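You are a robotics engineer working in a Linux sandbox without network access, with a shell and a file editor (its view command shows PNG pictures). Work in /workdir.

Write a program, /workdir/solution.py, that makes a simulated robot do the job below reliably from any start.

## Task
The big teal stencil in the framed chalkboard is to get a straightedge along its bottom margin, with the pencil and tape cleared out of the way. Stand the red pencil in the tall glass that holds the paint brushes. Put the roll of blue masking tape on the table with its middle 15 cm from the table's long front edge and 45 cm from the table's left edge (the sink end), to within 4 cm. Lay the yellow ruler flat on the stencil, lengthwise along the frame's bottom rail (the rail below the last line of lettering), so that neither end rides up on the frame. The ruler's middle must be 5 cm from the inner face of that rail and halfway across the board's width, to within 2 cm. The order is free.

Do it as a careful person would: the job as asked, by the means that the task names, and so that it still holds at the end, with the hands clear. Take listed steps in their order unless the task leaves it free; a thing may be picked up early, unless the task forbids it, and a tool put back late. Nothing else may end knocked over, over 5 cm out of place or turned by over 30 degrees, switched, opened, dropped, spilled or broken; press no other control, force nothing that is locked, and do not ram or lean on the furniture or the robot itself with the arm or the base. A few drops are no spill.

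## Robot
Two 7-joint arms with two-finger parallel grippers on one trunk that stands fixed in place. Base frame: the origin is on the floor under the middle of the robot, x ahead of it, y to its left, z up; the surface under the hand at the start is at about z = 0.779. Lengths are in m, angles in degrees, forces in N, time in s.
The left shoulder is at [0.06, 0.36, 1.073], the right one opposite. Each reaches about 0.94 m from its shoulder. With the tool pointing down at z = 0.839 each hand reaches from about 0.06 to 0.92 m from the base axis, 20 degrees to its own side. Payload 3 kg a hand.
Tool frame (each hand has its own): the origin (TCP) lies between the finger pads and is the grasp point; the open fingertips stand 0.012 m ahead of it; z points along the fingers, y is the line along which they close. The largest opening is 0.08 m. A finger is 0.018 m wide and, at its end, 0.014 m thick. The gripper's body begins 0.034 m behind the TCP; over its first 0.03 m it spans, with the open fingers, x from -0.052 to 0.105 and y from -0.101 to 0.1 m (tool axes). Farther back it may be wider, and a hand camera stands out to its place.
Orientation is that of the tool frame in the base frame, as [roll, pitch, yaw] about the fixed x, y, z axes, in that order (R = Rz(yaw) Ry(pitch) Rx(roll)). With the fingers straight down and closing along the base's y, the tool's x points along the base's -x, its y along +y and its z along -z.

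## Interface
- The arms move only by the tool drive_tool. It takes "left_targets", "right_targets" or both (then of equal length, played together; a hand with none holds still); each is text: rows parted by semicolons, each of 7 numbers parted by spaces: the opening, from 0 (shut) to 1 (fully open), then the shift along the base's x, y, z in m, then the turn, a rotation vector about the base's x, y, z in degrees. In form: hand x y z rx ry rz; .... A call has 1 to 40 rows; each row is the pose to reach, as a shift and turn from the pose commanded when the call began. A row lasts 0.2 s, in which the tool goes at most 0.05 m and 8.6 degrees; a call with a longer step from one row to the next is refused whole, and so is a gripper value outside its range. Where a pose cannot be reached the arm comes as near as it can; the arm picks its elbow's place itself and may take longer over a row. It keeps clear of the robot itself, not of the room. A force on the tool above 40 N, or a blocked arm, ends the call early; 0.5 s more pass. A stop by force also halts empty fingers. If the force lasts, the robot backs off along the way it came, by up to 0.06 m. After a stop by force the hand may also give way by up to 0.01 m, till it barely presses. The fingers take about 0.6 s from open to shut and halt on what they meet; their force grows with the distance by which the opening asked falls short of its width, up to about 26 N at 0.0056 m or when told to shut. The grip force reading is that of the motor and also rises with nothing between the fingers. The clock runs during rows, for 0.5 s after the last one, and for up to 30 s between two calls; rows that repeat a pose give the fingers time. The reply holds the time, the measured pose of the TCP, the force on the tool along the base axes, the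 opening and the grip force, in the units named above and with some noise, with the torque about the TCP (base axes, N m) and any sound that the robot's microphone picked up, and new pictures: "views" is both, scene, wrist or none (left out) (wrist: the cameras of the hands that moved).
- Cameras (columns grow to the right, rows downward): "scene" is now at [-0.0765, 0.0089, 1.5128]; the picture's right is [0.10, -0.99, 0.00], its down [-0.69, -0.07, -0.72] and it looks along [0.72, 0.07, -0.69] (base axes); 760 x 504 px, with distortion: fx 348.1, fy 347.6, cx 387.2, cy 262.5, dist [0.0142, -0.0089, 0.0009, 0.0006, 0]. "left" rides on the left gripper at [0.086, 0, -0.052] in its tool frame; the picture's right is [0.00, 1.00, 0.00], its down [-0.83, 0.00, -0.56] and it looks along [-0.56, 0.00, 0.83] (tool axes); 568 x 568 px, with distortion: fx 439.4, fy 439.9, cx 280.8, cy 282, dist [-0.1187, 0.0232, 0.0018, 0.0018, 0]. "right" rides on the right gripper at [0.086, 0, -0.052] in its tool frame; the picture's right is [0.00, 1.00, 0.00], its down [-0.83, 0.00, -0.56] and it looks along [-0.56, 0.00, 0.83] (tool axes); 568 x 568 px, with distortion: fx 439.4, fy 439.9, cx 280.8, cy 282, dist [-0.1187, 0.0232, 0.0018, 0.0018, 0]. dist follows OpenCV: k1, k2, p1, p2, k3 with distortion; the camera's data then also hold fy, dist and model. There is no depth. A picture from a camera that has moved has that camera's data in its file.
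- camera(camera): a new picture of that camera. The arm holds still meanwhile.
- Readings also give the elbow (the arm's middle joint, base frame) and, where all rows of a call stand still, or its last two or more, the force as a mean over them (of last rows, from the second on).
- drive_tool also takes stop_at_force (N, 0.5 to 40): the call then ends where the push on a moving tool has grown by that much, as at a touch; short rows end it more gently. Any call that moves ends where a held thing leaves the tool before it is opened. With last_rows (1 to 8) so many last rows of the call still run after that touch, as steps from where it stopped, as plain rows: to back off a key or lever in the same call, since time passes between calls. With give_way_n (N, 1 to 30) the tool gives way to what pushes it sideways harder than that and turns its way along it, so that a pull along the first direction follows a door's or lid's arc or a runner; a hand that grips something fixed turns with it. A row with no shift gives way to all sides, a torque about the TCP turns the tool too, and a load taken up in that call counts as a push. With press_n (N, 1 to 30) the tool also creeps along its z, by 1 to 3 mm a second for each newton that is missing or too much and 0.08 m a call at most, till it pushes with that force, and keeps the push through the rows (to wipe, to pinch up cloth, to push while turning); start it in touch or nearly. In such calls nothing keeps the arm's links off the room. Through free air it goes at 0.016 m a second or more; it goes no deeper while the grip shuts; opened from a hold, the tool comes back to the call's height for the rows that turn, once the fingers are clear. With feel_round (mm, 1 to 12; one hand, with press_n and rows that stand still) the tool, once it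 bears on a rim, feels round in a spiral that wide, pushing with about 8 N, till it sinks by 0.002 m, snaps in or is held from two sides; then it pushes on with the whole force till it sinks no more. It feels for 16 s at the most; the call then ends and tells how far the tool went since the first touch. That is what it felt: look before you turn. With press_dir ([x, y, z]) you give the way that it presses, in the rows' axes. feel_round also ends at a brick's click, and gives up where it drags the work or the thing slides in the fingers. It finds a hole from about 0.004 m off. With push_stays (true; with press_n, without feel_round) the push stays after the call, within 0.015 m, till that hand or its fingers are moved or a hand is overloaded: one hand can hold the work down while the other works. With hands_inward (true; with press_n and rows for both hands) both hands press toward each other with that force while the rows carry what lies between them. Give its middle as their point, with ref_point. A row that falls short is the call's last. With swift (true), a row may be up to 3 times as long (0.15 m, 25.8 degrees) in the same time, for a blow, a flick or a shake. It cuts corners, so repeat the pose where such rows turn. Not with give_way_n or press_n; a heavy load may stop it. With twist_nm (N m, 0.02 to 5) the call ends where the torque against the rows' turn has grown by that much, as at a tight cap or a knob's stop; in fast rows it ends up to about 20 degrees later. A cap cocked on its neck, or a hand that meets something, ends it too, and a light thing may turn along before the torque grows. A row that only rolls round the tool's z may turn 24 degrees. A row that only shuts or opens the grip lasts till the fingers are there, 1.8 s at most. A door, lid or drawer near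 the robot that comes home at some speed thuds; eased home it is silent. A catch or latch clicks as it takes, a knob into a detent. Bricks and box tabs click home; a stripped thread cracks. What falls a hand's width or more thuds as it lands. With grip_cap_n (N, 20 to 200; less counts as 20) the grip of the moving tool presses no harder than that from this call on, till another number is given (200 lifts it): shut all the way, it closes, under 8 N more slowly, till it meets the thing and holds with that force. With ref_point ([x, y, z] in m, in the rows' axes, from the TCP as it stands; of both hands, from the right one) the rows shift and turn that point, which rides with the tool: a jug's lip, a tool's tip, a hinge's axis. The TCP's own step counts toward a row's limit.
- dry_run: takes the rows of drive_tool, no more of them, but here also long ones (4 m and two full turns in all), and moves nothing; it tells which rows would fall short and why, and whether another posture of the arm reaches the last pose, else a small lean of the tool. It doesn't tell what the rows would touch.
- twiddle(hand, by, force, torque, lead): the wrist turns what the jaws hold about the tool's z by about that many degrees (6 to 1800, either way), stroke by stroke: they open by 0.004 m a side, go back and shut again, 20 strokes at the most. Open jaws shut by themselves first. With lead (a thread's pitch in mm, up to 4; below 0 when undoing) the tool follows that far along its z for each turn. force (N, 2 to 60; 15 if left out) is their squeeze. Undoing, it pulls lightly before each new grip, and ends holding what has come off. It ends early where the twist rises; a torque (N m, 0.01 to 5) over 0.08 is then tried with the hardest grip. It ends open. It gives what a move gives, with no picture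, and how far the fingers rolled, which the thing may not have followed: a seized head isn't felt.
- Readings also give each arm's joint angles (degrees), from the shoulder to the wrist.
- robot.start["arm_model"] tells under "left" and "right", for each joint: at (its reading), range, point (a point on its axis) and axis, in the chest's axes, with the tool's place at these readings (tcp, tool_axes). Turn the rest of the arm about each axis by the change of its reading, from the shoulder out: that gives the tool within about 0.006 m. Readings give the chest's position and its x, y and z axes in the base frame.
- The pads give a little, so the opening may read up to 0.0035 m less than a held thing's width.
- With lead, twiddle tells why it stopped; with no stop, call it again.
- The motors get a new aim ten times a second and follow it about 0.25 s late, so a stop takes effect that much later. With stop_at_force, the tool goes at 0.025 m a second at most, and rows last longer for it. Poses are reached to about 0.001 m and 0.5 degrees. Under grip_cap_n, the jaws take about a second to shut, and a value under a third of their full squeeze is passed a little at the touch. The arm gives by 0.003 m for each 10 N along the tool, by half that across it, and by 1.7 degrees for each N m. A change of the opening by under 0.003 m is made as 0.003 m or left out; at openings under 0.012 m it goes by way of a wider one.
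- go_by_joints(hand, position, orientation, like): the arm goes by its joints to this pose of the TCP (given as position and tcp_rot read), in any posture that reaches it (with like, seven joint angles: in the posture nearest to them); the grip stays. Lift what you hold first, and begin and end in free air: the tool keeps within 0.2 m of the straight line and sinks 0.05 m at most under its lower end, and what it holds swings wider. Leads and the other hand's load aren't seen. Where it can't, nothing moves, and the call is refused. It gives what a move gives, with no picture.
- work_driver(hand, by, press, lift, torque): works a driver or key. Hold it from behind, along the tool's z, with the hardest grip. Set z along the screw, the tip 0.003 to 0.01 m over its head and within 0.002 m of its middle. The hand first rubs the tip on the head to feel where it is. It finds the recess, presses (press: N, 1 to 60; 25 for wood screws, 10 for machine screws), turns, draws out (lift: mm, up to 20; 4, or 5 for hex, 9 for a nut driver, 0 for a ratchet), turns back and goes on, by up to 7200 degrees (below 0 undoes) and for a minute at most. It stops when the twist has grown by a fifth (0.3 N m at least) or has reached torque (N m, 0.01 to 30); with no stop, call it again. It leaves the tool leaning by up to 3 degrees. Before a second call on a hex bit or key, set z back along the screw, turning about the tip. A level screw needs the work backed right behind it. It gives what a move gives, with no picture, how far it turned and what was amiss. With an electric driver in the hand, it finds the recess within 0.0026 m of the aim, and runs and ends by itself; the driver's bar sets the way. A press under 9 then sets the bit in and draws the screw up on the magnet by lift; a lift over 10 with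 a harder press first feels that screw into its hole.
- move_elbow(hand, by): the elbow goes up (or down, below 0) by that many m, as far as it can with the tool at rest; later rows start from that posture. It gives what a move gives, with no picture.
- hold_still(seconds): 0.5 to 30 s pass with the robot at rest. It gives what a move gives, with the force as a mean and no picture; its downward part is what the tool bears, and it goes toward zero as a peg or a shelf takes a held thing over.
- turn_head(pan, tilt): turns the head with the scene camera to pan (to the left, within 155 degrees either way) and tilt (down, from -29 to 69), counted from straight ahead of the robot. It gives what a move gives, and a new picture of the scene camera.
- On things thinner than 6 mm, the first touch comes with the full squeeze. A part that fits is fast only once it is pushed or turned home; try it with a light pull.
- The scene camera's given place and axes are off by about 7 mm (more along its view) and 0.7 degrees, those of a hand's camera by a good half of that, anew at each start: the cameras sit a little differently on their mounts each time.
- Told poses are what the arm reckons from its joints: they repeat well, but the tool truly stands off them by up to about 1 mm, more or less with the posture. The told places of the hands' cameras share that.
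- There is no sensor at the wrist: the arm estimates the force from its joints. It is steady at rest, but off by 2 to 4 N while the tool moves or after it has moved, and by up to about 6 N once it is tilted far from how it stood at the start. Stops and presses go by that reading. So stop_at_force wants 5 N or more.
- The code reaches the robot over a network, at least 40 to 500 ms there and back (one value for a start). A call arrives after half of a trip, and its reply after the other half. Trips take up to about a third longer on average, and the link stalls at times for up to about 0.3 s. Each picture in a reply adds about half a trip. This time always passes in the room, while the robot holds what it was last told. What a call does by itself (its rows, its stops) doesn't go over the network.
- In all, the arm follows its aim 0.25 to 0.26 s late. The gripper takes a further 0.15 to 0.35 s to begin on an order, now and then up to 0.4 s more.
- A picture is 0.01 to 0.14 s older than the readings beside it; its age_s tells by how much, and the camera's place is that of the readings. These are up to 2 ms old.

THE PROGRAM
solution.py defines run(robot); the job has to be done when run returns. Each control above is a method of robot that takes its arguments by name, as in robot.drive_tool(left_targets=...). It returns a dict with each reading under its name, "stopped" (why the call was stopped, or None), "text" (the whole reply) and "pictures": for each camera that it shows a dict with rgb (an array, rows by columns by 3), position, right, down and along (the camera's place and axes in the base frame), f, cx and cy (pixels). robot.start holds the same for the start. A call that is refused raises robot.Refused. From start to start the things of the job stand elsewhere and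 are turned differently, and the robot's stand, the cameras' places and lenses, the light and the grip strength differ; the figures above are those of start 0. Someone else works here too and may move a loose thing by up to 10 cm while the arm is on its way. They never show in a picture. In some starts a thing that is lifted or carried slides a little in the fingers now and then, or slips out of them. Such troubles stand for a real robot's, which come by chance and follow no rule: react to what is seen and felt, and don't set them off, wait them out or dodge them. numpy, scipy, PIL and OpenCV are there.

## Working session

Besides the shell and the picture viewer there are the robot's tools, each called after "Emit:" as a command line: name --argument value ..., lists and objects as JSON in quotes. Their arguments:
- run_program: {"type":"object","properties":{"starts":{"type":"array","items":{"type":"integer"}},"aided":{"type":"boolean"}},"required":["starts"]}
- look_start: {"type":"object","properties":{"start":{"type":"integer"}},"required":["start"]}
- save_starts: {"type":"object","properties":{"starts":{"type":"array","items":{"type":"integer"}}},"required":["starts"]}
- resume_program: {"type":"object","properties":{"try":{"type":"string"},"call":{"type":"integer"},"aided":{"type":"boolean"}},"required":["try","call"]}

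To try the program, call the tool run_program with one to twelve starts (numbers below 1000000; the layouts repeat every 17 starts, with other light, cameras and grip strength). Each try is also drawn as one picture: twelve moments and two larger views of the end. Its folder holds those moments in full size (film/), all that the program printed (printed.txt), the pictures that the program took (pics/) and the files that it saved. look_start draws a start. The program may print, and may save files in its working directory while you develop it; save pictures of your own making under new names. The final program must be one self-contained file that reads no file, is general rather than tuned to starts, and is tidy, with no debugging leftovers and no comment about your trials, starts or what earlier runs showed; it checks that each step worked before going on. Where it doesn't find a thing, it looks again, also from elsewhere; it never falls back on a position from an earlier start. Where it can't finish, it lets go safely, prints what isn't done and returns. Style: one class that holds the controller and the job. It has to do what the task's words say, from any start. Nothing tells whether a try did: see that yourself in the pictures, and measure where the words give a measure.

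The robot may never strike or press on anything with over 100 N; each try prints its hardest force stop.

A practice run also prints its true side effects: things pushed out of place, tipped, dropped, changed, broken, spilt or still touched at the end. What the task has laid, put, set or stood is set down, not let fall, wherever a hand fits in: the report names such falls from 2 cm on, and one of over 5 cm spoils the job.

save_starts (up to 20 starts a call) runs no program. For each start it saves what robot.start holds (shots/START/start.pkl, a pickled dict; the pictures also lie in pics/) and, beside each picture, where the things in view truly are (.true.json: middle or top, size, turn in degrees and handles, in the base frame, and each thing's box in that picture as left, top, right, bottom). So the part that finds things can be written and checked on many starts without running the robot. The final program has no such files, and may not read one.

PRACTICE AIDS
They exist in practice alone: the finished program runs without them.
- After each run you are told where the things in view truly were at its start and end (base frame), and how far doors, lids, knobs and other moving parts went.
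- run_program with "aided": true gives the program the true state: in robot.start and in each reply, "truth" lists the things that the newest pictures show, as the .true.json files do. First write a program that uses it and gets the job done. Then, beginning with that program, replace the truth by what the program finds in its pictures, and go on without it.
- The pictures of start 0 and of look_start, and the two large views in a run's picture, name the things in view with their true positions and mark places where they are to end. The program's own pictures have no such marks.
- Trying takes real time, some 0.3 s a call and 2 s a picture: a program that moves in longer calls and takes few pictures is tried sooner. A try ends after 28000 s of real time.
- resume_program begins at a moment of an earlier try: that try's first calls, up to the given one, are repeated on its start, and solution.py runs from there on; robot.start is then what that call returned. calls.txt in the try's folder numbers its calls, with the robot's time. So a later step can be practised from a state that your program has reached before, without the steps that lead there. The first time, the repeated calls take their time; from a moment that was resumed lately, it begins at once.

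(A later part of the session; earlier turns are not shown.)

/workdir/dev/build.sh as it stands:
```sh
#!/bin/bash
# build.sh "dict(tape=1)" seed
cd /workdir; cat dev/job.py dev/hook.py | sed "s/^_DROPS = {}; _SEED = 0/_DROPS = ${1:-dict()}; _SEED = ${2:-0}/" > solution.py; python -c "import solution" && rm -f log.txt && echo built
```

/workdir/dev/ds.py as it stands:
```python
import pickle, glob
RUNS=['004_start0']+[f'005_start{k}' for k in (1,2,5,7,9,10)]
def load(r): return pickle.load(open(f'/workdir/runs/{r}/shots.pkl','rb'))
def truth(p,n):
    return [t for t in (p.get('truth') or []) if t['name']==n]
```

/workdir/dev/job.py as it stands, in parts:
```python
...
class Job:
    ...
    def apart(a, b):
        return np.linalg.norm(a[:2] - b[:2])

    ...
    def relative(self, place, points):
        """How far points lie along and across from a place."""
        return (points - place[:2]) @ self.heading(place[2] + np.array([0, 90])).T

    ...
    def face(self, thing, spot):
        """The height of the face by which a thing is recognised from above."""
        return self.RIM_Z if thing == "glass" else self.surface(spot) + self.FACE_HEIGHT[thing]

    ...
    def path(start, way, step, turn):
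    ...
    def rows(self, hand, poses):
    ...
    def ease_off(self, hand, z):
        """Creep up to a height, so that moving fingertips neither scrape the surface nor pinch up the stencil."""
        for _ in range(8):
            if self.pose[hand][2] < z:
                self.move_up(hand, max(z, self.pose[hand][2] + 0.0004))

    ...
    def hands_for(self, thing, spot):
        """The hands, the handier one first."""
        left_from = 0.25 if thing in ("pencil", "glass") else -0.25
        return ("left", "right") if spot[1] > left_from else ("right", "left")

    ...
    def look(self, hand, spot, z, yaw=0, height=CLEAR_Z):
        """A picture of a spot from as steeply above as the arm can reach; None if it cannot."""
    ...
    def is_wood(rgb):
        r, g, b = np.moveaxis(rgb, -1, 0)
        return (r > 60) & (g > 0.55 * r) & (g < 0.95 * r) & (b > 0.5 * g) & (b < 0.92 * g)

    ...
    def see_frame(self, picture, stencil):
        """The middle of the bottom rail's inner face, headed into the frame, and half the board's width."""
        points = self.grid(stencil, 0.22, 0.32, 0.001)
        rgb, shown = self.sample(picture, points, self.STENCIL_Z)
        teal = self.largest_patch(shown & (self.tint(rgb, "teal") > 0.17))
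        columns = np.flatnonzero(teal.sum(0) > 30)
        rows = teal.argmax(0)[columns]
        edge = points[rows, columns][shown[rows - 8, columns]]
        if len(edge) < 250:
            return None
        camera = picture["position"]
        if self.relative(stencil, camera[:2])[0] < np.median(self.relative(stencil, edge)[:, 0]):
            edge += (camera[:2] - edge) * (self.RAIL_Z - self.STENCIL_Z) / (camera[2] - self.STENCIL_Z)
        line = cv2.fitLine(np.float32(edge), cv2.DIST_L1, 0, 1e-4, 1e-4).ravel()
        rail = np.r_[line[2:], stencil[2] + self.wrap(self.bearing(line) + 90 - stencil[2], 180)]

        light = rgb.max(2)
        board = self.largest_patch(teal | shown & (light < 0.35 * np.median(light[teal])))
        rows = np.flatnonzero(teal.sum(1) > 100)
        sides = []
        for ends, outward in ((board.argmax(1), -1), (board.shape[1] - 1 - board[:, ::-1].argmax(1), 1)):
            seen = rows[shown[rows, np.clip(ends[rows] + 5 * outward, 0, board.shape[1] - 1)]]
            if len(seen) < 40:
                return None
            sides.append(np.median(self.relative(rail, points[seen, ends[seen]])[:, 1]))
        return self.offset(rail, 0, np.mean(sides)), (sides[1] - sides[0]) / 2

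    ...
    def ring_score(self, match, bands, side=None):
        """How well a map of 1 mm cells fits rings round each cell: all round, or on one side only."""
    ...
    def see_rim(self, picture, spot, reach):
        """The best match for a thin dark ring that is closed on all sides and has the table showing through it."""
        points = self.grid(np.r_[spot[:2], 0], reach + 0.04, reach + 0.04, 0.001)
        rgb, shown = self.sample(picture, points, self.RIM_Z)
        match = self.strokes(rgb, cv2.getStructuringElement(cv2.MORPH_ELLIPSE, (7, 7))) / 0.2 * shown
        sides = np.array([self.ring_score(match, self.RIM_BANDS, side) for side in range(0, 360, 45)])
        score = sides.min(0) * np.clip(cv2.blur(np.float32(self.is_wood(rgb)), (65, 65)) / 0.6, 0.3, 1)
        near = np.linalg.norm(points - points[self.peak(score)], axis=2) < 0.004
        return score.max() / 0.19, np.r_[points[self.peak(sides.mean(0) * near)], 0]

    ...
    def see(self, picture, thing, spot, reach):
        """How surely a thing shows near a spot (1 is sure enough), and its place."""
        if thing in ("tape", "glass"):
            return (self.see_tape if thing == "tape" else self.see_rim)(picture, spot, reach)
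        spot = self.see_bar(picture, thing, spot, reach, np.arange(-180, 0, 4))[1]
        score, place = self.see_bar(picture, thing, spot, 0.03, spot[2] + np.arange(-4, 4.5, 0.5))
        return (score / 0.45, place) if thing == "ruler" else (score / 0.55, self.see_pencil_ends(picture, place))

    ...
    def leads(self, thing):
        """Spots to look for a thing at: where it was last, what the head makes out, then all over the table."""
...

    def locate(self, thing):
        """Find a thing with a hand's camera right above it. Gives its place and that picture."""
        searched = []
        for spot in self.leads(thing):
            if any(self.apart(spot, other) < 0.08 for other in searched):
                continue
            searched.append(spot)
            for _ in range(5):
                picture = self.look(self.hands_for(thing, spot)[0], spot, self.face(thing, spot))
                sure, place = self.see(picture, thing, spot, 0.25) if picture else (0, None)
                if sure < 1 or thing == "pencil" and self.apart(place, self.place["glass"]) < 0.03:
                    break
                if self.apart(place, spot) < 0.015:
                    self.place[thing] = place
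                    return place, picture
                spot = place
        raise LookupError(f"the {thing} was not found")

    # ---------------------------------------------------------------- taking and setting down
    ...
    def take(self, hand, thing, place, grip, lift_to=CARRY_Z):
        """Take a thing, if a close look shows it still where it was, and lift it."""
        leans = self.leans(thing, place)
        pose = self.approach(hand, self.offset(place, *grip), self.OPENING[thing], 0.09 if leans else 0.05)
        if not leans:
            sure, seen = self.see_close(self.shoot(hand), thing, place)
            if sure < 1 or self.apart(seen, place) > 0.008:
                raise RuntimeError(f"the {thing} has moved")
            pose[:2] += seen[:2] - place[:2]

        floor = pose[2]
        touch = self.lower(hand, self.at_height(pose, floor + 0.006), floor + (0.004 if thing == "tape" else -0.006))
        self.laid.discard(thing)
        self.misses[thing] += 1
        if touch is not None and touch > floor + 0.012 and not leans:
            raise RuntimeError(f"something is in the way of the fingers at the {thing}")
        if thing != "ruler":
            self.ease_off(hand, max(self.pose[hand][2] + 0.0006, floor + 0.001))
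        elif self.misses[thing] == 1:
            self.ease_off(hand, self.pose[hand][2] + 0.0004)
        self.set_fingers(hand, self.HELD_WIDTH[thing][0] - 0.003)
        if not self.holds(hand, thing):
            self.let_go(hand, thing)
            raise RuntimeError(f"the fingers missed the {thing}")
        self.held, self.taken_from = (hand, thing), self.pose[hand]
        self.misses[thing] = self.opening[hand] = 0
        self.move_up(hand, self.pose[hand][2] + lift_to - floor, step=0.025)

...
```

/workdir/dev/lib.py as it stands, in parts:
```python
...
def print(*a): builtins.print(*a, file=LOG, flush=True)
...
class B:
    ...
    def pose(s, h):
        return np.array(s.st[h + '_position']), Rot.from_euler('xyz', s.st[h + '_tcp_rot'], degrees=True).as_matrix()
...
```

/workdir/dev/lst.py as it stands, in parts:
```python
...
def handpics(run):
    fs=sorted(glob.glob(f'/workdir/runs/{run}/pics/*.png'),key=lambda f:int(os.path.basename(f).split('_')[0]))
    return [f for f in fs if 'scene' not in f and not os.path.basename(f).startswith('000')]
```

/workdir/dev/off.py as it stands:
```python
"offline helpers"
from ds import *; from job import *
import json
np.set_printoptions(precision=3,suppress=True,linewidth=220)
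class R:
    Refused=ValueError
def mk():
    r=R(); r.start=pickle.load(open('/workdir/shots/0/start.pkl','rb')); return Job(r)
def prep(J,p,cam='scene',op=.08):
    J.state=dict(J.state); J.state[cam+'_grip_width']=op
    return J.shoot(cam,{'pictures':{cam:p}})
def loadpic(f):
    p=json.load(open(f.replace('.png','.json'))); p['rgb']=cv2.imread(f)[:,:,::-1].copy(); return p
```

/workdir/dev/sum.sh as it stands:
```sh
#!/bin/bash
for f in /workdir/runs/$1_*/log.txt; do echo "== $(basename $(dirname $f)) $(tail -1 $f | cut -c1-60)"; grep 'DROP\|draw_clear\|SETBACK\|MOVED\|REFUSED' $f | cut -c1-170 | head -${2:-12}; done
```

```bash
cd /workdir/dev; python - <<'EOF'
s=open('job.py').read()
def rep(a,b):
    global s
    assert s.count(a)==1,(s.count(a),a); s=s.replace(a,b)
rep('''        elif self.misses[thing] == 1:
            self.ease_off(hand, self.pose[hand][2] + 0.0004)
''','')
rep('''        """The best match for a thin dark ring that is closed on all sides and has the table showing through it."""''',
'''        """The best match for a thin dark ring, closed wherever the ground is light, with the table showing through."""''')
rep('''        score = sides.min(0) * np.clip(cv2.blur(np.float32(self.is_wood(rgb)), (65, 65)) / 0.6, 0.3, 1)
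''','''        dark = cv2.medianBlur(rgb.sum(2), 5) < 0.5 * np.percentile(rgb.sum(2), 80)
        excused = np.array([self.ring_score(dark & shown, [(0.035, 0.038, 0.4)], side) for side in range(0, 360, 45)])
        score = np.minimum((sides + excused).min(0), sides.mean(0))
        score *= np.clip(cv2.blur(np.float32(self.is_wood(rgb)), (65, 65)) / 0.6, 0.3, 1)
''')
open('job.py','w').write(s)
EOF
cat > t_rim.py <<'EOF'
from off import *; from lst import *
import re,glob,os,job_v4,sys
J=mk(); rows=[]
for d in sorted(glob.glob('/workdir/runs/009_*')+glob.glob('/workdir/runs/010_*')+glob.glob('/workdir/runs/016_*')+['/workdir/runs/015_start13']):
    run=os.path.basename(d)
    if not os.path.exists(d+'/end.pkl'): continue
    E=pickle.load(open(d+'/end.pkl','rb')); J.mount=E['mount']; J.frame,J.half_width=E['frame'],E['half']
    g=np.array(E['truth']['tall glass']['centre'][:2]); P=handpics(run); n=0; k=0
    for l in open(d+'/log.txt'):
        m=re.match(r'#\d+ picture (\d+) (\w+)',l)
        if m: n,cam=int(m[1]),m[2]
        m=re.match(r'>> see (\w+) reach (\S+) sure ([\d.]+) \[(.*?)\]',l)
        if m and 0<n<=len(P) and cam in P[n-1] and (m[1]=='glass' or run in('015_start13','016_start39')):
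            pic=prep(J,loadpic(P[n-1]),cam,.08 if m[2]=='0.25' else .006)
            spot=(pic['position']+pic['axes'][2]*.25)[:2]
            a=J.see_rim(pic,spot,0.25); b=job_v4.Job.see_rim(J,pic,spot,0.25)
            rows.append((np.linalg.norm(a[1][:2]-g)<.025,round(float(a[0]),2),round(float(b[0]),2),run,n,m[1],a[1][:2].round(3)))
T=sorted([r for r in rows if r[0]],key=lambda r:r[1]); F=sorted([r for r in rows if not r[0]],key=lambda r:-r[1])
print(len(T),len(F))
for r in T[:8]+F[:8]: print(r)
EOF
time python t_rim.py
```

```text
165 150
(np.True_, 1.6, 0.64, '016_start39', 10, 'glass', array([ 0.247, -0.082]))
(np.True_, 1.84, 1.84, '010_start12', 26, 'glass', array([ 0.448, -0.346]))
(np.True_, 1.88, 1.88, '010_start12', 21, 'glass', array([ 0.448, -0.346]))
(np.True_, 1.97, 1.97, '016_start21', 10, 'glass', array([ 0.436, -0.375]))
(np.True_, 2.01, 2.01, '016_start23', 40, 'glass', array([ 0.44 , -0.402]))
(np.True_, 2.07, 2.07, '016_start23', 31, 'glass', array([ 0.44 , -0.403]))
(np.True_, 2.08, 2.08, '015_start13', 64, 'pencil', array([ 0.492, -0.301]))
(np.True_, 2.13, 2.13, '010_start12', 10, 'glass', array([ 0.447, -0.346]))
(np.False_, 1.13, 0.51, '016_start39', 24, 'glass', array([ 0.718, -0.409]))
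(np.False_, 1.02, 0.78, '009_start1', 118, 'glass', array([0.811, 0.518]))
(np.False_, 0.98, 0.73, '009_start1', 108, 'glass', array([0.811, 0.518]))
(np.False_, 0.98, 0.75, '009_start1', 123, 'glass', array([0.81 , 0.518]))
(np.False_, 0.97, 0.73, '009_start1', 74, 'glass', array([0.812, 0.518]))
(np.False_, 0.96, 0.7, '009_start1', 84, 'glass', array([0.81 , 0.518]))
(np.False_, 0.95, 0.68, '009_start1', 33, 'glass', array([0.811, 0.517]))
(np.False_, 0.94, 0.7, '009_start1', 38, 'glass', array([0.811, 0.517]))
real	2m35.831s
user	2m30.505s
sys	0m5.502s
```

```bash
cd /workdir/dev; python - <<'EOF'
s=open('job.py').read()
def rep(a,b):
    global s
    assert s.count(a)==1,(s.count(a),a); s=s.replace(a,b)
rep('''        """The best match for a thin dark ring, closed wherever the ground is light, with the table showing through."""''',
'''        """The best match for a thin dark ring with the table showing through. It may fade only beyond the table."""''')
rep('''        dark = cv2.medianBlur(rgb.sum(2), 5) < 0.5 * np.percentile(rgb.sum(2), 80)
        excused = np.array([self.ring_score(dark & shown, [(0.035, 0.038, 0.4)], side) for side in range(0, 360, 45)])
        score = np.minimum((sides + excused).min(0), sides.mean(0))
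''','''        camera = picture["position"]
        behind = points + (points - camera[:2]) * (self.RIM_Z - self.TABLE_Z) / (camera[2] - self.RIM_Z)
        beyond = self.relative(self.corner, behind)[..., 0] < 0
        faded = np.array([self.ring_score(beyond, [(0.031, 0.035, 0.5)], side) for side in range(0, 360, 45)])
        score = np.minimum((sides + faded).min(0), sides.mean(0)) * (self.relative(self.corner, points)[..., 0] > 0)
''')
rep('''        searched = []
        for spot in self.leads(thing):
            if any(self.apart(spot, other) < 0.08 for other in searched):
                continue
            searched.append(spot)
            for _ in range(5):
                picture = self.look(self.hands_for(thing, spot)[0], spot, self.face(thing, spot))
                sure, place = self.see(picture, thing, spot, 0.25) if picture else (0, None)
                if sure < 1 or thing == "pencil" and self.apart(place, self.place["glass"]) < 0.03:
                    break
                if self.apart(place, spot) < 0.015:
                    self.place[thing] = place
                    return place, picture
                spot = place
        raise LookupError(f"the {thing} was not found")
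''','''        for yaw, height in ((0, self.CLEAR_Z), (-40, self.CLEAR_Z + 0.05)):
            searched = []
            for spot in self.leads(thing):
                if all(self.apart(spot, other) > 0.08 for other in searched):
                    searched.append(spot)
                    found = self.home_in(thing, spot, yaw, height)
                    if found:
                        self.place[thing] = found[0]
                        return found
        raise LookupError(f"the {thing} was not found")
''')
rep('''    def locate(self, thing):
        """Find a thing with a hand's camera right above it. Gives its place and that picture."""
''','''    def home_in(self, thing, spot, yaw, height):
        """Follow what looks like a thing till a hand's camera is right above it; None if it is not the thing."""
        for _ in range(5):
            picture = self.look(self.hands_for(thing, spot)[0], spot, self.face(thing, spot), yaw, height)
            sure, place = self.see(picture, thing, spot, 0.25) if picture else (0, None)
            if sure < 0.7 or thing == "pencil" and self.apart(place, self.place["glass"]) < 0.03:
                return None
            if self.apart(place, spot) < 0.015:
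                return (place, picture) if sure >= 1 else None
            spot = place
        return None

    def locate(self, thing):
        """A thing's place and a picture of it from above. If it does not show, the search is repeated from elsewhere."""
''')
open('job.py','w').write(s)
EOF
sed -i "s/J.frame,J.half_width=E\['frame'\],E\['half'\]/J.frame,J.half_width,J.corner=E['frame'],E['half'],E['corner']/" t_rim.py; time python t_rim.py
```

```text
165 150
(np.True_, 1.84, 1.84, '010_start12', 26, 'glass', array([ 0.448, -0.346]))
(np.True_, 1.88, 1.88, '010_start12', 21, 'glass', array([ 0.448, -0.346]))
(np.True_, 1.97, 1.97, '016_start21', 10, 'glass', array([ 0.436, -0.375]))
(np.True_, 2.01, 2.01, '016_start23', 40, 'glass', array([ 0.44 , -0.402]))
(np.True_, 2.07, 2.07, '016_start23', 31, 'glass', array([ 0.44 , -0.403]))
(np.True_, 2.08, 2.08, '015_start13', 64, 'pencil', array([ 0.492, -0.301]))
(np.True_, 2.13, 2.13, '010_start12', 10, 'glass', array([ 0.447, -0.346]))
(np.True_, 2.16, 2.16, '015_start13', 30, 'pencil', array([ 0.491, -0.301]))
(np.False_, 0.86, 0.86, '015_start13', 87, 'ruler', array([0.364, 0.214]))
(np.False_, 0.78, 0.78, '009_start1', 118, 'glass', array([0.811, 0.518]))
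(np.False_, 0.76, 0.76, '015_start13', 39, 'pencil', array([0.459, 0.333]))
(np.False_, 0.75, 0.75, '009_start1', 123, 'glass', array([0.81 , 0.518]))
(np.False_, 0.73, 0.73, '009_start1', 74, 'glass', array([0.812, 0.518]))
(np.False_, 0.73, 0.73, '009_start1', 108, 'glass', array([0.811, 0.518]))
(np.False_, 0.73, 0.73, '015_start13', 43, 'pencil', array([0.378, 0.334]))
(np.False_, 0.7, 0.7, '009_start1', 38, 'glass', array([0.811, 0.517]))
real	2m19.612s
user	2m16.502s
sys	0m5.003s
```

```bash
cd /workdir/dev; grep -n "faded\|def home_in\|def ease_off\|SKIM_Z\|/ 0.19\|/ 0.55" job.py; sed -i 's|score.max() / 0.19|score.max() / 0.22|' job.py; ./build.sh; grep -n "^_DROPS" ../solution.py
```

```text
46:    SKIM_Z, CARRY_Z, CLEAR_Z, OVER_BRUSHES_Z = TABLE_Z + np.array([0.069, 0.09, 0.32, 0.41])
224:    def ease_off(self, hand, z):
448:        faded = np.array([self.ring_score(beyond, [(0.031, 0.035, 0.5)], side) for side in range(0, 360, 45)])
449:        score = np.minimum((sides + faded).min(0), sides.mean(0)) * (self.relative(self.corner, points)[..., 0] > 0)
452:        return score.max() / 0.19, np.r_[points[self.peak(sides.mean(0) * near)], 0]
507:        return (score / 0.45, place) if thing == "ruler" else (score / 0.55, self.see_pencil_ends(picture, place))
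611:    def home_in(self, thing, spot, yaw, height):
771:        height = self.surface(place) + 0.045 if flat and near else self.SKIM_Z if level else self.CARRY_Z
built
948:_DROPS = dict(); _SEED = 0; _SPREAD = dict(tape=.05, pencil=.035, ruler=.04)
```

Emit:
run_program --starts '[39,41,43,45,47,49,56,73,52,58,62,66]' --aided true

```text
start 39: the program ran to its end; ended at 222 s after 151 calls; force stops 0; side effects: none; picture: runs/017_start39/film.png
truly, at the start (base frame, m): pencil middle [0.631, -0.12, 0.792], turned -70.0 degrees; tall glass middle [0.247, -0.082, 0.854], turned -120.0 degrees; masking tape middle [0.65, 0.07, 0.801], turned -90.0 degrees; ruler middle [0.469, 0.145, 0.78], turned -85.0 degrees; screen transfer middle [0.703, -0.05, 0.789], its own corners [[0.556, 0.178, 0.789], [0.556, -0.279, 0.789], [0.85, -0.279, 0.789], [0.85, 0.178, 0.789]], 99% lying open; art brush middle [0.267, -0.09, 0.905], turned -22.0 degrees; art brush middle [0.266, -0.078, 0.903], turned -26.0 degrees; art brush middle [0.254, -0.102, 0.905], turned -71.0 degrees; art brush middle [0.242, -0.103, 0.905], turned -102.0 degrees
truly, at the end (base frame, m): pencil middle [0.232, -0.068, 0.879], turned -39.0 degrees; tall glass middle [0.247, -0.082, 0.854], turned -120.0 degrees; masking tape middle [0.354, 0.298, 0.791], turned -91.0 degrees; ruler middle [0.609, -0.052, 0.79], turned -91.0 degrees; screen transfer middle [0.703, -0.05, 0.789], its own corners [[0.556, 0.178, 0.789], [0.556, -0.279, 0.789], [0.85, -0.279, 0.789], [0.85, 0.178, 0.789]], 99% lying open; small squeegee middle [0.56, -0.575, 0.782], turned 94.0 degrees

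start 41: the program ran to its end; ended at 259 s after 163 calls; force stops 0; side effects: none; picture: runs/017_start41/film.png
truly, at the start (base frame, m): pencil middle [0.681, -0.17, 0.792], turned -70.0 degrees; tall glass middle [0.33, -0.459, 0.854], turned -129.0 degrees; masking tape middle [0.7, 0.02, 0.801], turned -90.0 degrees; wooden table leaf top [0.41, -0.13, 0.779], turned -90.0 degrees; ruler middle [0.365, -0.119, 0.78], turned -85.0 degrees; screen transfer middle [0.753, -0.1, 0.789], its own corners [[0.606, 0.129, 0.789], [0.606, -0.328, 0.789], [0.9, -0.328, 0.789], [0.9, 0.129, 0.789]], 99% lying open; art brush middle [0.35, -0.457, 0.903], turned -34.0 degrees; art brush middle [0.349, -0.47, 0.905], turned -31.0 degrees; art brush middle [0.334, -0.48, 0.905], turned -79.0 degrees; art brush middle [0.323, -0.479, 0.905], turned -110.0 degrees
truly, at the end (base frame, m): pencil middle [0.318, -0.468, 0.877], turned 76.0 degrees; tall glass middle [0.33, -0.459, 0.854], turned -128.0 degrees; masking tape middle [0.416, 0.248, 0.791], turned -90.0 degrees; wooden table leaf top [0.41, -0.13, 0.779], turned -90.0 degrees; ruler middle [0.661, -0.101, 0.79], turned -90.0 degrees; screen transfer middle [0.753, -0.1, 0.789], its own corners [[0.606, 0.129, 0.789], [0.606, -0.328, 0.789], [0.9, -0.328, 0.789], [0.9, 0.129, 0.789]], 99% lying open; art brush middle [0.334, -0.48, 0.905], turned -79.0 degrees; art brush middle [0.349, -0.47, 0.905], turned -31.0 degrees; art brush middle [0.325, -0.48, 0.905], turned -96.0 degrees; art brush middle [0.35, -0.458, 0.903], turned -34.0 degrees

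start 43: the program ran to its end; ended at 257 s after 156 calls; force stops 0; side effects: none; picture: runs/017_start43/film.png
truly, at the start (base frame, m): pencil middle [0.731, -0.17, 0.792], turned -70.0 degrees; tall glass middle [0.544, -0.514, 0.854], turned 123.0 degrees; masking tape middle [0.75, 0.02, 0.801], turned -90.0 degrees; wooden table leaf top [0.46, -0.13, 0.779], turned -90.0 degrees; ruler middle [0.543, -0.141, 0.78], turned -85.0 degrees; screen transfer middle [0.803, -0.1, 0.789], its own corners [[0.656, 0.128, 0.789], [0.656, -0.329, 0.789], [0.95, -0.329, 0.789], [0.95, 0.128, 0.789]], 99% lying open; art brush middle [0.528, -0.501, 0.905], turned 141.0 degrees; art brush middle [0.522, -0.511, 0.905], turned 172.0 degrees; art brush middle [0.527, -0.528, 0.905], turned -140.0 degrees; art brush middle [0.539, -0.533, 0.903], turned -143.0 degrees; red paste jar middle [0.714, -0.403, 0.802], turned 5.0 degrees; red paste lid middle [0.683, -0.481, 0.788], turned -90.0 degrees
truly, at the end (base frame, m): pencil middle [0.564, -0.511, 0.879], turned 179.0 degrees; tall glass middle [0.544, -0.514, 0.854], turned 123.0 degrees; masking tape middle [0.455, 0.246, 0.791], turned -92.0 degrees; wooden table leaf top [0.46, -0.13, 0.779], turned -90.0 degrees; ruler middle [0.711, -0.102, 0.79], turned -90.0 degrees; screen transfer middle [0.803, -0.1, 0.789], its own corners [[0.656, 0.128, 0.789], [0.656, -0.329, 0.789], [0.95, -0.329, 0.789], [0.95, 0.128, 0.789]], 99% lying open; art brush middle [0.527, -0.528, 0.905], turned -140.0 degrees; art brush middle [0.522, -0.511, 0.905], turned 172.0 degrees; art brush middle [0.539, -0.533, 0.903], turned -143.0 degrees; art brush middle [0.528, -0.501, 0.905], turned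 141.0 degrees

start 45: the program ran to its end; ended at 294 s after 161 calls; force stops 0; side effects: none; picture: runs/017_start45/film.png
truly, at the start (base frame, m): pencil middle [0.681, -0.17, 0.792], turned -70.0 degrees; tall glass middle [0.482, -0.442, 0.854], turned -169.0 degrees; masking tape middle [0.7, 0.02, 0.801], turned -90.0 degrees; wooden table leaf top [0.41, -0.13, 0.779], turned -90.0 degrees; ruler middle [0.308, -0.197, 0.78], turned -85.0 degrees; screen transfer middle [0.753, -0.1, 0.789], its own corners [[0.606, 0.128, 0.789], [0.606, -0.329, 0.789], [0.9, -0.329, 0.789], [0.9, 0.128, 0.789]], 99% lying open; art brush middle [0.498, -0.454, 0.903], turned -74.0 degrees; art brush middle [0.489, -0.463, 0.905], turned -71.0 degrees; art brush middle [0.464, -0.452, 0.905], turned -150.0 degrees; art brush middle [0.472, -0.461, 0.905], turned -119.0 degrees; red paste jar middle [0.664, -0.403, 0.802], turned 5.0 degrees; yellow paste jar middle [0.738, -0.398, 0.802], turned 5.0 degrees; red paste lid middle [0.633, -0.481, 0.788], turned -90.0 degrees; yellow paste lid middle [0.731, -0.477, 0.788], turned -90.0 degrees; white paste jar middle [0.811, -0.42, 0.802], turned 5.0 degrees; hardboard panel middle [0.793, -0.164, 0.781], turned -90.0 degrees
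truly, at the end (base frame, m): pencil middle [0.485, -0.422, 0.879], turned -110.0 degrees; tall glass middle [0.482, -0.442, 0.854], turned -169.0 degrees; masking tape middle [0.418, 0.249, 0.791], turned -91.0 degrees; wooden table leaf top [0.41, -0.13, 0.779], turned -90.0 degrees; ruler middle [0.66, -0.103, 0.79], turned -89.0 degrees; screen transfer middle [0.753, -0.1, 0.789], its own corners [[0.606, 0.128, 0.789], [0.606, -0.329, 0.789], [0.9, -0.329, 0.789], [0.9, 0.128, 0.789]], 99% lying open; art brush middle [0.472, -0.461, 0.905], turned -119.0 degrees; art brush middle [0.464, -0.452, 0.905], turned -150.0 degrees; art brush middle [0.489, -0.463, 0.905], turned -71.0 degrees; art brush middle [0.498, -0.454, 0.903], turned -74.0 degrees

start 47: the program ran to its end; ended at 241 s after 152 calls; force stops 0; side effects: none; picture: runs/017_start47/film.png
truly, at the start (base frame, m): pencil middle [0.681, -0.12, 0.792], turned -70.0 degrees; tall glass middle [0.492, -0.301, 0.854], turned 166.0 degrees; masking tape middle [0.7, 0.07, 0.801], turned -90.0 degrees; wooden table leaf top [0.41, -0.08, 0.779], turned -90.0 degrees; ruler middle [0.293, 0.068, 0.78], turned -85.0 degrees; screen transfer middle [0.753, -0.05, 0.789], its own corners [[0.606, 0.179, 0.789], [0.606, -0.278, 0.789], [0.9, -0.278, 0.789], [0.9, 0.179, 0.789]], 99% lying open; art brush middle [0.502, -0.318, 0.903], turned -100.0 degrees; art brush middle [0.49, -0.323, 0.905], turned -97.0 degrees; art brush middle [0.474, -0.314, 0.905], turned -145.0 degrees; art brush middle [0.471, -0.302, 0.905], turned -176.0 degrees; red paste jar middle [0.664, -0.353, 0.802], turned 5.0 degrees; red paste lid middle [0.633, -0.431, 0.788], turned -90.0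 degrees; yellow paste jar middle [0.738, -0.348, 0.802], turned 5.0 degrees
truly, at the end (base frame, m): pencil middle [0.501, -0.282, 0.879], turned -113.0 degrees; tall glass middle [0.492, -0.301, 0.854], turned 166.0 degrees; masking tape middle [0.41, 0.301, 0.791], turned -90.0 degrees; wooden table leaf top [0.41, -0.08, 0.779], turned -90.0 degrees; ruler middle [0.657, -0.051, 0.79], turned -90.0 degrees; screen transfer middle [0.753, -0.05, 0.789], its own corners [[0.606, 0.179, 0.789], [0.606, -0.278, 0.789], [0.9, -0.278, 0.789], [0.9, 0.179, 0.789]], 99% lying open; art brush middle [0.49, -0.323, 0.905], turned -97.0 degrees; art brush middle [0.474, -0.314, 0.905], turned -145.0 degrees; art brush middle [0.502, -0.318, 0.903], turned -100.0 degrees; art brush middle [0.471, -0.302, 0.905], turned -176.0 degrees

start 49: the program ran to its end; ended at 292 s after 203 calls; force stops 0; side effects: none; picture: runs/017_start49/film.png
truly, at the start (base frame, m): pencil middle [0.631, -0.17, 0.792], turned -70.0 degrees; tall glass middle [0.327, -0.328, 0.854], turned 103.0 degrees; masking tape middle [0.65, 0.02, 0.801], turned -90.0 degrees; wooden table leaf top [0.36, -0.13, 0.779], turned -90.0 degrees; ruler middle [0.403, 0.008, 0.78], turned -85.0 degrees; screen transfer middle [0.703, -0.1, 0.789], its own corners [[0.556, 0.129, 0.789], [0.556, -0.328, 0.789], [0.85, -0.328, 0.789], [0.85, 0.129, 0.789]], 99% lying open; art brush middle [0.316, -0.31, 0.905], turned 121.0 degrees; art brush middle [0.316, -0.344, 0.903], turned -163.0 degrees; art brush middle [0.308, -0.318, 0.905], turned 152.0 degrees; art brush middle [0.306, -0.336, 0.905], turned -160.0 degrees; red paste jar middle [0.614, -0.403, 0.802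], turned 5.0 degrees; yellow paste jar middle [0.688, -0.398, 0.802], turned 5.0 degrees; red paste lid middle [0.583, -0.481, 0.788], turned -90.0 degrees; white paste jar middle [0.761, -0.42, 0.802], turned 5.0 degrees; hardboard panel middle [0.744, -0.164, 0.781], turned -90.0 degrees; yellow paste lid middle [0.681, -0.477, 0.788], turned -90.0 degrees
truly, at the end (base frame, m): pencil middle [0.323, -0.321, 0.878], turned -31.0 degrees; tall glass middle [0.327, -0.328, 0.854], turned 103.0 degrees; masking tape middle [0.359, 0.247, 0.791], turned -90.0 degrees; wooden table leaf top [0.36, -0.13, 0.779], turned -90.0 degrees; ruler middle [0.609, -0.101, 0.79], turned -90.0 degrees; screen transfer middle [0.703, -0.1, 0.789], its own corners [[0.556, 0.129, 0.789], [0.556, -0.328, 0.789], [0.85, -0.329, 0.789], [0.85, 0.128, 0.789]], 99% lying open; art brush middle [0.316, -0.344, 0.903], turned -163.0 degrees; art brush middle [0.306, -0.336, 0.905], turned -160.0 degrees; art brush middle [0.308, -0.318, 0.905], turned 155.0 degrees; art brush middle [0.317, -0.31, 0.905], turned 120.0 degrees; small squeegee middle [0.56, -0.625, 0.782], turned 94.0 degrees

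start 56: the program ran to its end; ended at 340 s after 194 calls; force stops 0; side effects: none; picture: runs/017_start56/film.png
truly, at the start (base frame, m): pencil middle [0.631, -0.12, 0.792], turned -70.0 degrees; tall glass middle [0.247, -0.082, 0.854], turned -120.0 degrees; masking tape middle [0.65, 0.07, 0.801], turned -90.0 degrees; ruler middle [0.469, 0.145, 0.78], turned -85.0 degrees; screen transfer middle [0.703, -0.05, 0.789], its own corners [[0.556, 0.178, 0.789], [0.556, -0.279, 0.789], [0.85, -0.279, 0.789], [0.85, 0.178, 0.789]], 99% lying open; art brush middle [0.267, -0.09, 0.905], turned -22.0 degrees; art brush middle [0.266, -0.078, 0.903], turned -26.0 degrees; art brush middle [0.254, -0.102, 0.905], turned -71.0 degrees
truly, at the end (base frame, m): pencil middle [0.234, -0.07, 0.878], turned -41.0 degrees; tall glass middle [0.247, -0.082, 0.854], turned -120.0 degrees; masking tape middle [0.367, 0.302, 0.791], turned -91.0 degrees; ruler middle [0.612, -0.051, 0.79], turned -90.0 degrees; screen transfer middle [0.703, -0.05, 0.789], its own corners [[0.556, 0.178, 0.789], [0.556, -0.279, 0.789], [0.85, -0.279, 0.789], [0.85, 0.178, 0.789]], 99% lying open; small squeegee middle [0.56, -0.575, 0.782], turned 94.0 degrees

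start 73: the program ran to its end; ended at 174 s after 147 calls; force stops 0; side effects: none; picture: runs/017_start73/film.png
truly, at the start (base frame, m): pencil middle [0.631, -0.12, 0.792], turned -70.0 degrees; tall glass middle [0.247, -0.082, 0.854], turned -120.0 degrees; masking tape middle [0.65, 0.07, 0.801], turned -90.0 degrees; ruler middle [0.469, 0.145, 0.78], turned -85.0 degrees; screen transfer middle [0.703, -0.05, 0.789], its own corners [[0.556, 0.179, 0.789], [0.556, -0.278, 0.789], [0.85, -0.278, 0.789], [0.85, 0.179, 0.789]], 99% lying open; red paste jar middle [0.614, -0.353, 0.802], turned 5.0 degrees; yellow paste jar middle [0.688, -0.348, 0.802], turned 5.0 degrees; hardboard panel middle [0.744, -0.114, 0.781], turned -90.0 degrees
truly, at the end (base frame, m): pencil middle [0.631, -0.12, 0.792], turned -70.0 degrees; tall glass middle [0.247, -0.082, 0.854], turned -120.0 degrees; masking tape middle [0.65, 0.07, 0.801], turned -90.0 degrees; ruler middle [0.469, 0.145, 0.78], turned -85.0 degrees; screen transfer middle [0.703, -0.05, 0.789], its own corners [[0.556, 0.179, 0.789], [0.556, -0.278, 0.789], [0.85, -0.278, 0.789], [0.85, 0.179, 0.789]], 99% lying open; small squeegee middle [0.56, -0.575, 0.782], turned 94.0 degrees
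truly, parts that move: dryer switch slides from 0 (shut) to 12 (open) mm: 0 at the start, 0 to 0 on the way, 0 at the end
Not done: the tape is not in its place, as the glass was not found.
Not done: the pencil does not stand in the glass, as the glass was not found.
Not done: the ruler does not lie along the rail, as the glass was not found.

start 52: the program ran to its end; ended at 279 s after 166 calls; force stops 0; side effects: none; picture: runs/017_start52/film.png
truly, at the start (base frame, m): pencil middle [0.631, -0.12, 0.792], turned -70.0 degrees; tall glass middle [0.38, -0.21, 0.854], turned -125.0 degrees; masking tape middle [0.65, 0.07, 0.801], turned -90.0 degrees; wooden table leaf top [0.36, -0.08, 0.779], turned -90.0 degrees; ruler middle [0.251, -0.029, 0.78], turned -85.0 degrees; screen transfer middle [0.703, -0.05, 0.789], its own corners [[0.556, 0.178, 0.789], [0.556, -0.279, 0.789], [0.85, -0.279, 0.789], [0.85, 0.178, 0.789]], 99% lying open; art brush middle [0.4, -0.22, 0.905], turned -28.0 degrees; art brush middle [0.4, -0.207, 0.903], turned -31.0 degrees; art brush middle [0.385, -0.231, 0.905], turned -76.0 degrees; art brush middle [0.374, -0.23, 0.905], turned -107.0 degrees
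truly, at the end (base frame, m): pencil middle [0.378, -0.216, 0.878], turned 99.0 degrees; tall glass middle [0.38, -0.21, 0.854], turned -125.0 degrees; masking tape middle [0.362, 0.299, 0.791], turned -90.0 degrees; wooden table leaf top [0.36, -0.08, 0.779], turned -90.0 degrees; ruler middle [0.612, -0.05, 0.79], turned -90.0 degrees; screen transfer middle [0.703, -0.05, 0.789], its own corners [[0.556, 0.178, 0.789], [0.556, -0.279, 0.789], [0.85, -0.279, 0.789], [0.85, 0.178, 0.789]], 99% lying open; small squeegee middle [0.56, -0.575, 0.782], turned 94.0 degrees; art brush middle [0.386, -0.231, 0.905], turned -74.0 degrees; art brush middle [0.374, -0.23, 0.905], turned -107.0 degrees

start 58: the program ran to its end; ended at 248 s after 156 calls; force stops 0; side effects: none; picture: runs/017_start58/film.png
truly, at the start (base frame, m): pencil middle [0.681, -0.17, 0.792], turned -70.0 degrees; tall glass middle [0.33, -0.459, 0.854], turned -129.0 degrees; masking tape middle [0.7, 0.02, 0.801], turned -90.0 degrees; wooden table leaf top [0.41, -0.13, 0.779], turned -90.0 degrees; ruler middle [0.365, -0.119, 0.78], turned -85.0 degrees; screen transfer middle [0.753, -0.1, 0.789], its own corners [[0.606, 0.129, 0.789], [0.606, -0.328, 0.789], [0.9, -0.328, 0.789], [0.9, 0.129, 0.789]], 99% lying open; art brush middle [0.35, -0.457, 0.903], turned -34.0 degrees; art brush middle [0.349, -0.47, 0.905], turned -31.0 degrees; art brush middle [0.334, -0.48, 0.905], turned -79.0 degrees; art brush middle [0.323, -0.479, 0.905], turned -110.0 degrees
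truly, at the end (base frame, m): pencil middle [0.324, -0.441, 0.879], turned -93.0 degrees; tall glass middle [0.33, -0.459, 0.854], turned -128.0 degrees; masking tape middle [0.407, 0.247, 0.791], turned -92.0 degrees; wooden table leaf top [0.41, -0.13, 0.779], turned -90.0 degrees; ruler middle [0.66, -0.101, 0.79], turned -90.0 degrees; screen transfer middle [0.753, -0.1, 0.789], its own corners [[0.606, 0.129, 0.789], [0.606, -0.328, 0.789], [0.9, -0.328, 0.789], [0.9, 0.129, 0.789]], 99% lying open; art brush middle [0.334, -0.48, 0.905], turned -79.0 degrees; art brush middle [0.349, -0.47, 0.905], turned -31.0 degrees; art brush middle [0.323, -0.479, 0.905], turned -110.0 degrees; art brush middle [0.35, -0.457, 0.903], turned -34.0 degrees

start 62: the program ran to its end; ended at 293 s after 170 calls; force stops 0; side effects: none; picture: runs/017_start62/film.png
truly, at the start (base frame, m): pencil middle [0.681, -0.17, 0.792], turned -70.0 degrees; tall glass middle [0.482, -0.442, 0.854], turned -169.0 degrees; masking tape middle [0.7, 0.02, 0.801], turned -90.0 degrees; wooden table leaf top [0.41, -0.13, 0.779], turned -90.0 degrees; ruler middle [0.308, -0.197, 0.78], turned -85.0 degrees; screen transfer middle [0.753, -0.1, 0.789], its own corners [[0.606, 0.129, 0.789], [0.606, -0.328, 0.789], [0.9, -0.328, 0.789], [0.9, 0.129, 0.789]], 99% lying open; art brush middle [0.498, -0.454, 0.903], turned -74.0 degrees; art brush middle [0.464, -0.452, 0.905], turned -150.0 degrees; art brush middle [0.489, -0.463, 0.905], turned -71.0 degrees; art brush middle [0.472, -0.461, 0.905], turned -119.0 degrees; red paste jar middle [0.664, -0.403, 0.802], turned 5.0 degrees; red paste lid middle [0.633, -0.481, 0.788], turned -90.0 degrees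; yellow paste jar middle [0.738, -0.398, 0.802], turned 5.0 degrees
truly, at the end (base frame, m): pencil middle [0.48, -0.422, 0.879], turned -77.0 degrees; tall glass middle [0.482, -0.442, 0.854], turned -169.0 degrees; masking tape middle [0.411, 0.248, 0.791], turned -90.0 degrees; wooden table leaf top [0.41, -0.13, 0.779], turned -90.0 degrees; ruler middle [0.659, -0.101, 0.79], turned -90.0 degrees; screen transfer middle [0.753, -0.1, 0.789], its own corners [[0.606, 0.129, 0.789], [0.606, -0.328, 0.789], [0.9, -0.328, 0.789], [0.9, 0.129, 0.789]], 99% lying open; art brush middle [0.472, -0.461, 0.905], turned -119.0 degrees; art brush middle [0.464, -0.452, 0.905], turned -150.0 degrees; art brush middle [0.489, -0.463, 0.905], turned -71.0 degrees; art brush middle [0.498, -0.454, 0.903], turned -74.0 degrees

start 66: the program ran to its end; ended at 301 s after 194 calls; force stops 0; side effects: none; picture: runs/017_start66/film.png
truly, at the start (base frame, m): pencil middle [0.631, -0.17, 0.792], turned -70.0 degrees; tall glass middle [0.327, -0.328, 0.854], turned 103.0 degrees; masking tape middle [0.65, 0.02, 0.801], turned -90.0 degrees; wooden table leaf top [0.36, -0.13, 0.779], turned -90.0 degrees; ruler middle [0.403, 0.008, 0.78], turned -85.0 degrees; screen transfer middle [0.703, -0.1, 0.789], its own corners [[0.556, 0.129, 0.789], [0.556, -0.328, 0.789], [0.85, -0.328, 0.789], [0.85, 0.129, 0.789]], 99% lying open; art brush middle [0.316, -0.31, 0.905], turned 121.0 degrees; art brush middle [0.308, -0.318, 0.905], turned 152.0 degrees; art brush middle [0.316, -0.344, 0.903], turned -163.0 degrees; art brush middle [0.306, -0.336, 0.905], turned -160.0 degrees; red paste jar middle [0.614, -0.403, 0.802], turned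 5.0 degrees; yellow paste jar middle [0.688, -0.398, 0.802], turned 5.0 degrees; red paste lid middle [0.583, -0.481, 0.788], turned -90.0 degrees; backing sheet middle [0.672, 0.46, 0.779], its own corners [[0.522, 0.69, 0.779], [0.522, 0.23, 0.779], [0.822, 0.23, 0.779], [0.822, 0.69, 0.779]], 100% lying open; hardboard panel middle [0.744, -0.164, 0.781], turned -90.0 degrees
truly, at the end (base frame, m): pencil middle [0.315, -0.327, 0.877], turned -2.0 degrees; tall glass middle [0.327, -0.328, 0.854], turned 103.0 degrees; masking tape middle [0.363, 0.248, 0.791], turned -89.0 degrees; wooden table leaf top [0.36, -0.13, 0.779], turned -90.0 degrees; ruler middle [0.61, -0.1, 0.79], turned -90.0 degrees; screen transfer middle [0.703, -0.1, 0.789], its own corners [[0.556, 0.129, 0.789], [0.556, -0.328, 0.789], [0.85, -0.328, 0.789], [0.85, 0.129, 0.789]], 99% lying open; art brush middle [0.316, -0.344, 0.903], turned -163.0 degrees; art brush middle [0.306, -0.336, 0.905], turned -157.0 degrees; art brush middle [0.308, -0.318, 0.905], turned 152.0 degrees; art brush middle [0.316, -0.31, 0.905], turned 121.0 degrees; small squeegee middle [0.56, -0.625, 0.782], turned 94.0 degrees
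```

```bash
cd /workdir; dev/sum.sh 017 6; grep '>> see\|calib\|dry' runs/017_start73/log.txt | cut -c1-170 | head -24; grep '>> see glass' runs/017_start{39,56}/log.txt | cut -c1-150; grep -c 'see glass' runs/017_start73/log.txt; ls runs/017_start73/pics/*scene.png
```

```text
== 017_start39 END 222.4 real 382 pictures 27
== 017_start41 END 259.2 real 411 pictures 28
== 017_start43 END 257.3 real 414 pictures 28
== 017_start45 END 293.9 real 458 pictures 28
== 017_start47 END 240.8 real 404 pictures 27
== 017_start49 END 292.4 real 500 pictures 35
SETBACK do_tape RuntimeError('the tape slipped out of the fingers') t 78.7
SETBACK do_ruler RuntimeError('the ruler slipped out of the fingers') t 196.6
SETBACK do_ruler RuntimeError('the ruler slipped out of the fingers') t 226.2
== 017_start52 END 279.1 real 436 pictures 31
   MOVED ruler [0.251, -0.029, 0.78] -> [0.275, -0.049, 0.78] -85.0 0 t 203.7
   MOVED ruler [0.275, -0.049, 0.78] -> [0.301, -0.071, 0.781] -85.0 0 t 203.7
SETBACK do_ruler RuntimeError('the ruler has moved') t 203.7
   MOVED ruler [0.301, -0.071, 0.781] -> [0.312, -0.079, 0.78] -85.0 0 t 206.3
== 017_start56 END 339.6 real 625 pictures 35
SETBACK do_pencil RuntimeError('the pencil slipped out of the fingers') t 150.8
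SETBACK do_pencil RuntimeError('the pencil slipped out of the fingers') t 187.7
== 017_start58 END 248.0 real 414 pictures 26
== 017_start62 END 292.9 real 457 pictures 30
   MOVED ruler [0.308, -0.197, 0.78] -> [0.331, -0.252, 0.78] -85.0 0 t 203.7
   MOVED ruler [0.331, -0.252, 0.78] -> [0.343, -0.281, 0.78] -85.0 0 t 203.7
SETBACK do_ruler RuntimeError('the ruler has moved') t 203.7
== 017_start66 END 301.3 real 609 pictures 35
SETBACK do_pencil RuntimeError('the pencil slipped out of the fingers') t 135.6
SETBACK do_pencil RuntimeError('the pencil slipped out of the fingers') t 169.0
== 017_start73 END 174.1 real 214 pictures 39
SETBACK survey LookupError('the glass was not found') t 171.1
>> see_stencil [ 0.702 -0.038  0.   ]
>> calibrate right [  4.4049   5.8874   0.7335   2.5278  -0.3376 -10.2718]
>> calibrate left [-8.4653  0.2635 -5.1038  1.4357 -0.7362 -4.5778]
>> see_frame (array([ 0.5569, -0.0499, -0.3293]), np.float64(0.2375161942466797))
>> see_corner [ 0.5257  0.7519 -2.    ]
>> see ruler reach 0.25 sure 1.74 [  0.468    0.1443 -85.5   ] err [-1.  -0.7] ang -85.0
>> see ruler reach 0.25 sure 1.73 [  0.468    0.1443 -85.5   ] err [-1.  -0.7] ang -85.0
>> see glass reach 0.25 sure 0.49 [0.8113 0.5223 0.    ] err [564.3 604.3] ang -120.0
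>> see glass reach 0.25 sure 0.30 [0.8664 0.6882 0.    ] err [619.4 770.2] ang -120.0
>> see glass reach 0.25 sure 0.37 [ 0.5034 -0.7839  0.    ] err [ 256.4 -701.9] ang -120.0
>> see glass reach 0.25 sure 0.42 [ 0.5967 -0.3642  0.    ] err [ 349.7 -282.2] ang -120.0
>> see glass reach 0.25 sure 0.37 [0.9226 0.5574 0.    ] err [675.6 639.4] ang -120.0
>> see glass reach 0.25 sure 0.36 [0.5394 0.7142 0.    ] err [292.4 796.2] ang -120.0
>> see glass reach 0.25 sure 0.32 [0.5378 0.2874 0.    ] err [290.8 369.4] ang -120.0
>> see glass reach 0.25 sure 0.32 [0.5111 0.1525 0.    ] err [264.1 234.5] ang -120.0
>> see glass reach 0.25 sure 0.11 [0.9573 0.1187 0.    ] err [710.3 200.7] ang -120.0
>> see glass reach 0.25 sure 0.38 [ 0.5334 -0.1434  0.    ] err [286.4 -61.4] ang -120.0
>> see glass reach 0.25 sure 0.34 [ 0.7356 -0.3302  0.    ] err [ 488.6 -248.2] ang -120.0
>> see glass reach 0.25 sure 0.47 [ 0.7097 -0.3312  0.    ] err [ 462.7 -249.2] ang -120.0
>> see glass reach 0.25 sure 0.36 [ 0.7209 -0.4141  0.    ] err [ 473.9 -332.1] ang -120.0
>> see glass reach 0.25 sure 0.38 [ 0.494  -0.4981  0.    ] err [ 247.  -416.1] ang -120.0
>> see glass reach 0.25 sure 0.20 [ 0.9042 -0.5849  0.    ] err [ 657.2 -502.9] ang -120.0
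>> see glass reach 0.25 sure 0.34 [0.9273 0.6733 0.    ] err [680.3 755.3] ang -120.0
>> see glass reach 0.25 sure 0.47 [0.5654 0.7512 0.    ] err [318.4 833.2] ang -120.0
runs/017_start39/log.txt:>> see glass reach 0.25 sure 1.69 [ 0.2461 -0.0818  0.    ] err [-0.9  0.2] ang -120.0
runs/017_start39/log.txt:>> see glass reach 0.25 sure 2.24 [ 0.2461 -0.0818  0.    ] err [-0.9  0.2] ang -120.0
runs/017_start39/log.txt:>> see glass reach 0.25 sure 2.24 [ 0.2461 -0.0808  0.    ] err [-0.9  1.2] ang -120.0
runs/017_start39/log.txt:>> see glass reach 0.15 sure 2.45 [ 0.2461 -0.0818  0.    ] err [-0.9  0.2] ang -120.0
runs/017_start39/log.txt:>> see glass reach 0.25 sure 2.05 [ 0.2461 -0.0818  0.    ] err [-0.9  0.2] ang -120.0
runs/017_start39/log.txt:>> see glass reach 0.25 sure 1.77 [ 0.2461 -0.0818  0.    ] err [-0.9  0.2] ang -120.0
runs/017_start56/log.txt:>> see glass reach 0.25 sure 2.14 [ 0.2468 -0.0829  0.    ] err [-0.2 -0.9] ang -120.0
runs/017_start56/log.txt:>> see glass reach 0.25 sure 2.55 [ 0.2468 -0.0829  0.    ] err [-0.2 -0.9] ang -120.0
runs/017_start56/log.txt:>> see glass reach 0.25 sure 2.64 [ 0.2468 -0.0829  0.    ] err [-0.2 -0.9] ang -120.0
runs/017_start56/log.txt:>> see glass reach 0.25 sure 2.60 [ 0.2468 -0.0829  0.    ] err [-0.2 -0.9] ang -120.0
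runs/017_start56/log.txt:>> see glass reach 0.25 sure 2.56 [ 0.2468 -0.0829  0.    ] err [-0.2 -0.9] ang -120.0
runs/017_start56/log.txt:>> see glass reach 0.15 sure 2.50 [ 0.2468 -0.0819  0.    ] err [-0.2  0.1] ang -120.0
runs/017_start56/log.txt:>> see glass reach 0.25 sure 2.62 [ 0.2468 -0.0829  0.    ] err [-0.2 -0.9] ang -120.0
runs/017_start56/log.txt:>> see glass reach 0.25 sure 2.64 [ 0.2468 -0.0829  0.    ] err [-0.2 -0.9] ang -120.0
29
runs/017_start73/pics/000_scene.png
runs/017_start73/pics/006_scene.png
runs/017_start73/pics/040_scene.png
runs/017_start73/pics/051_scene.png
runs/017_start73/pics/115_scene.png
```

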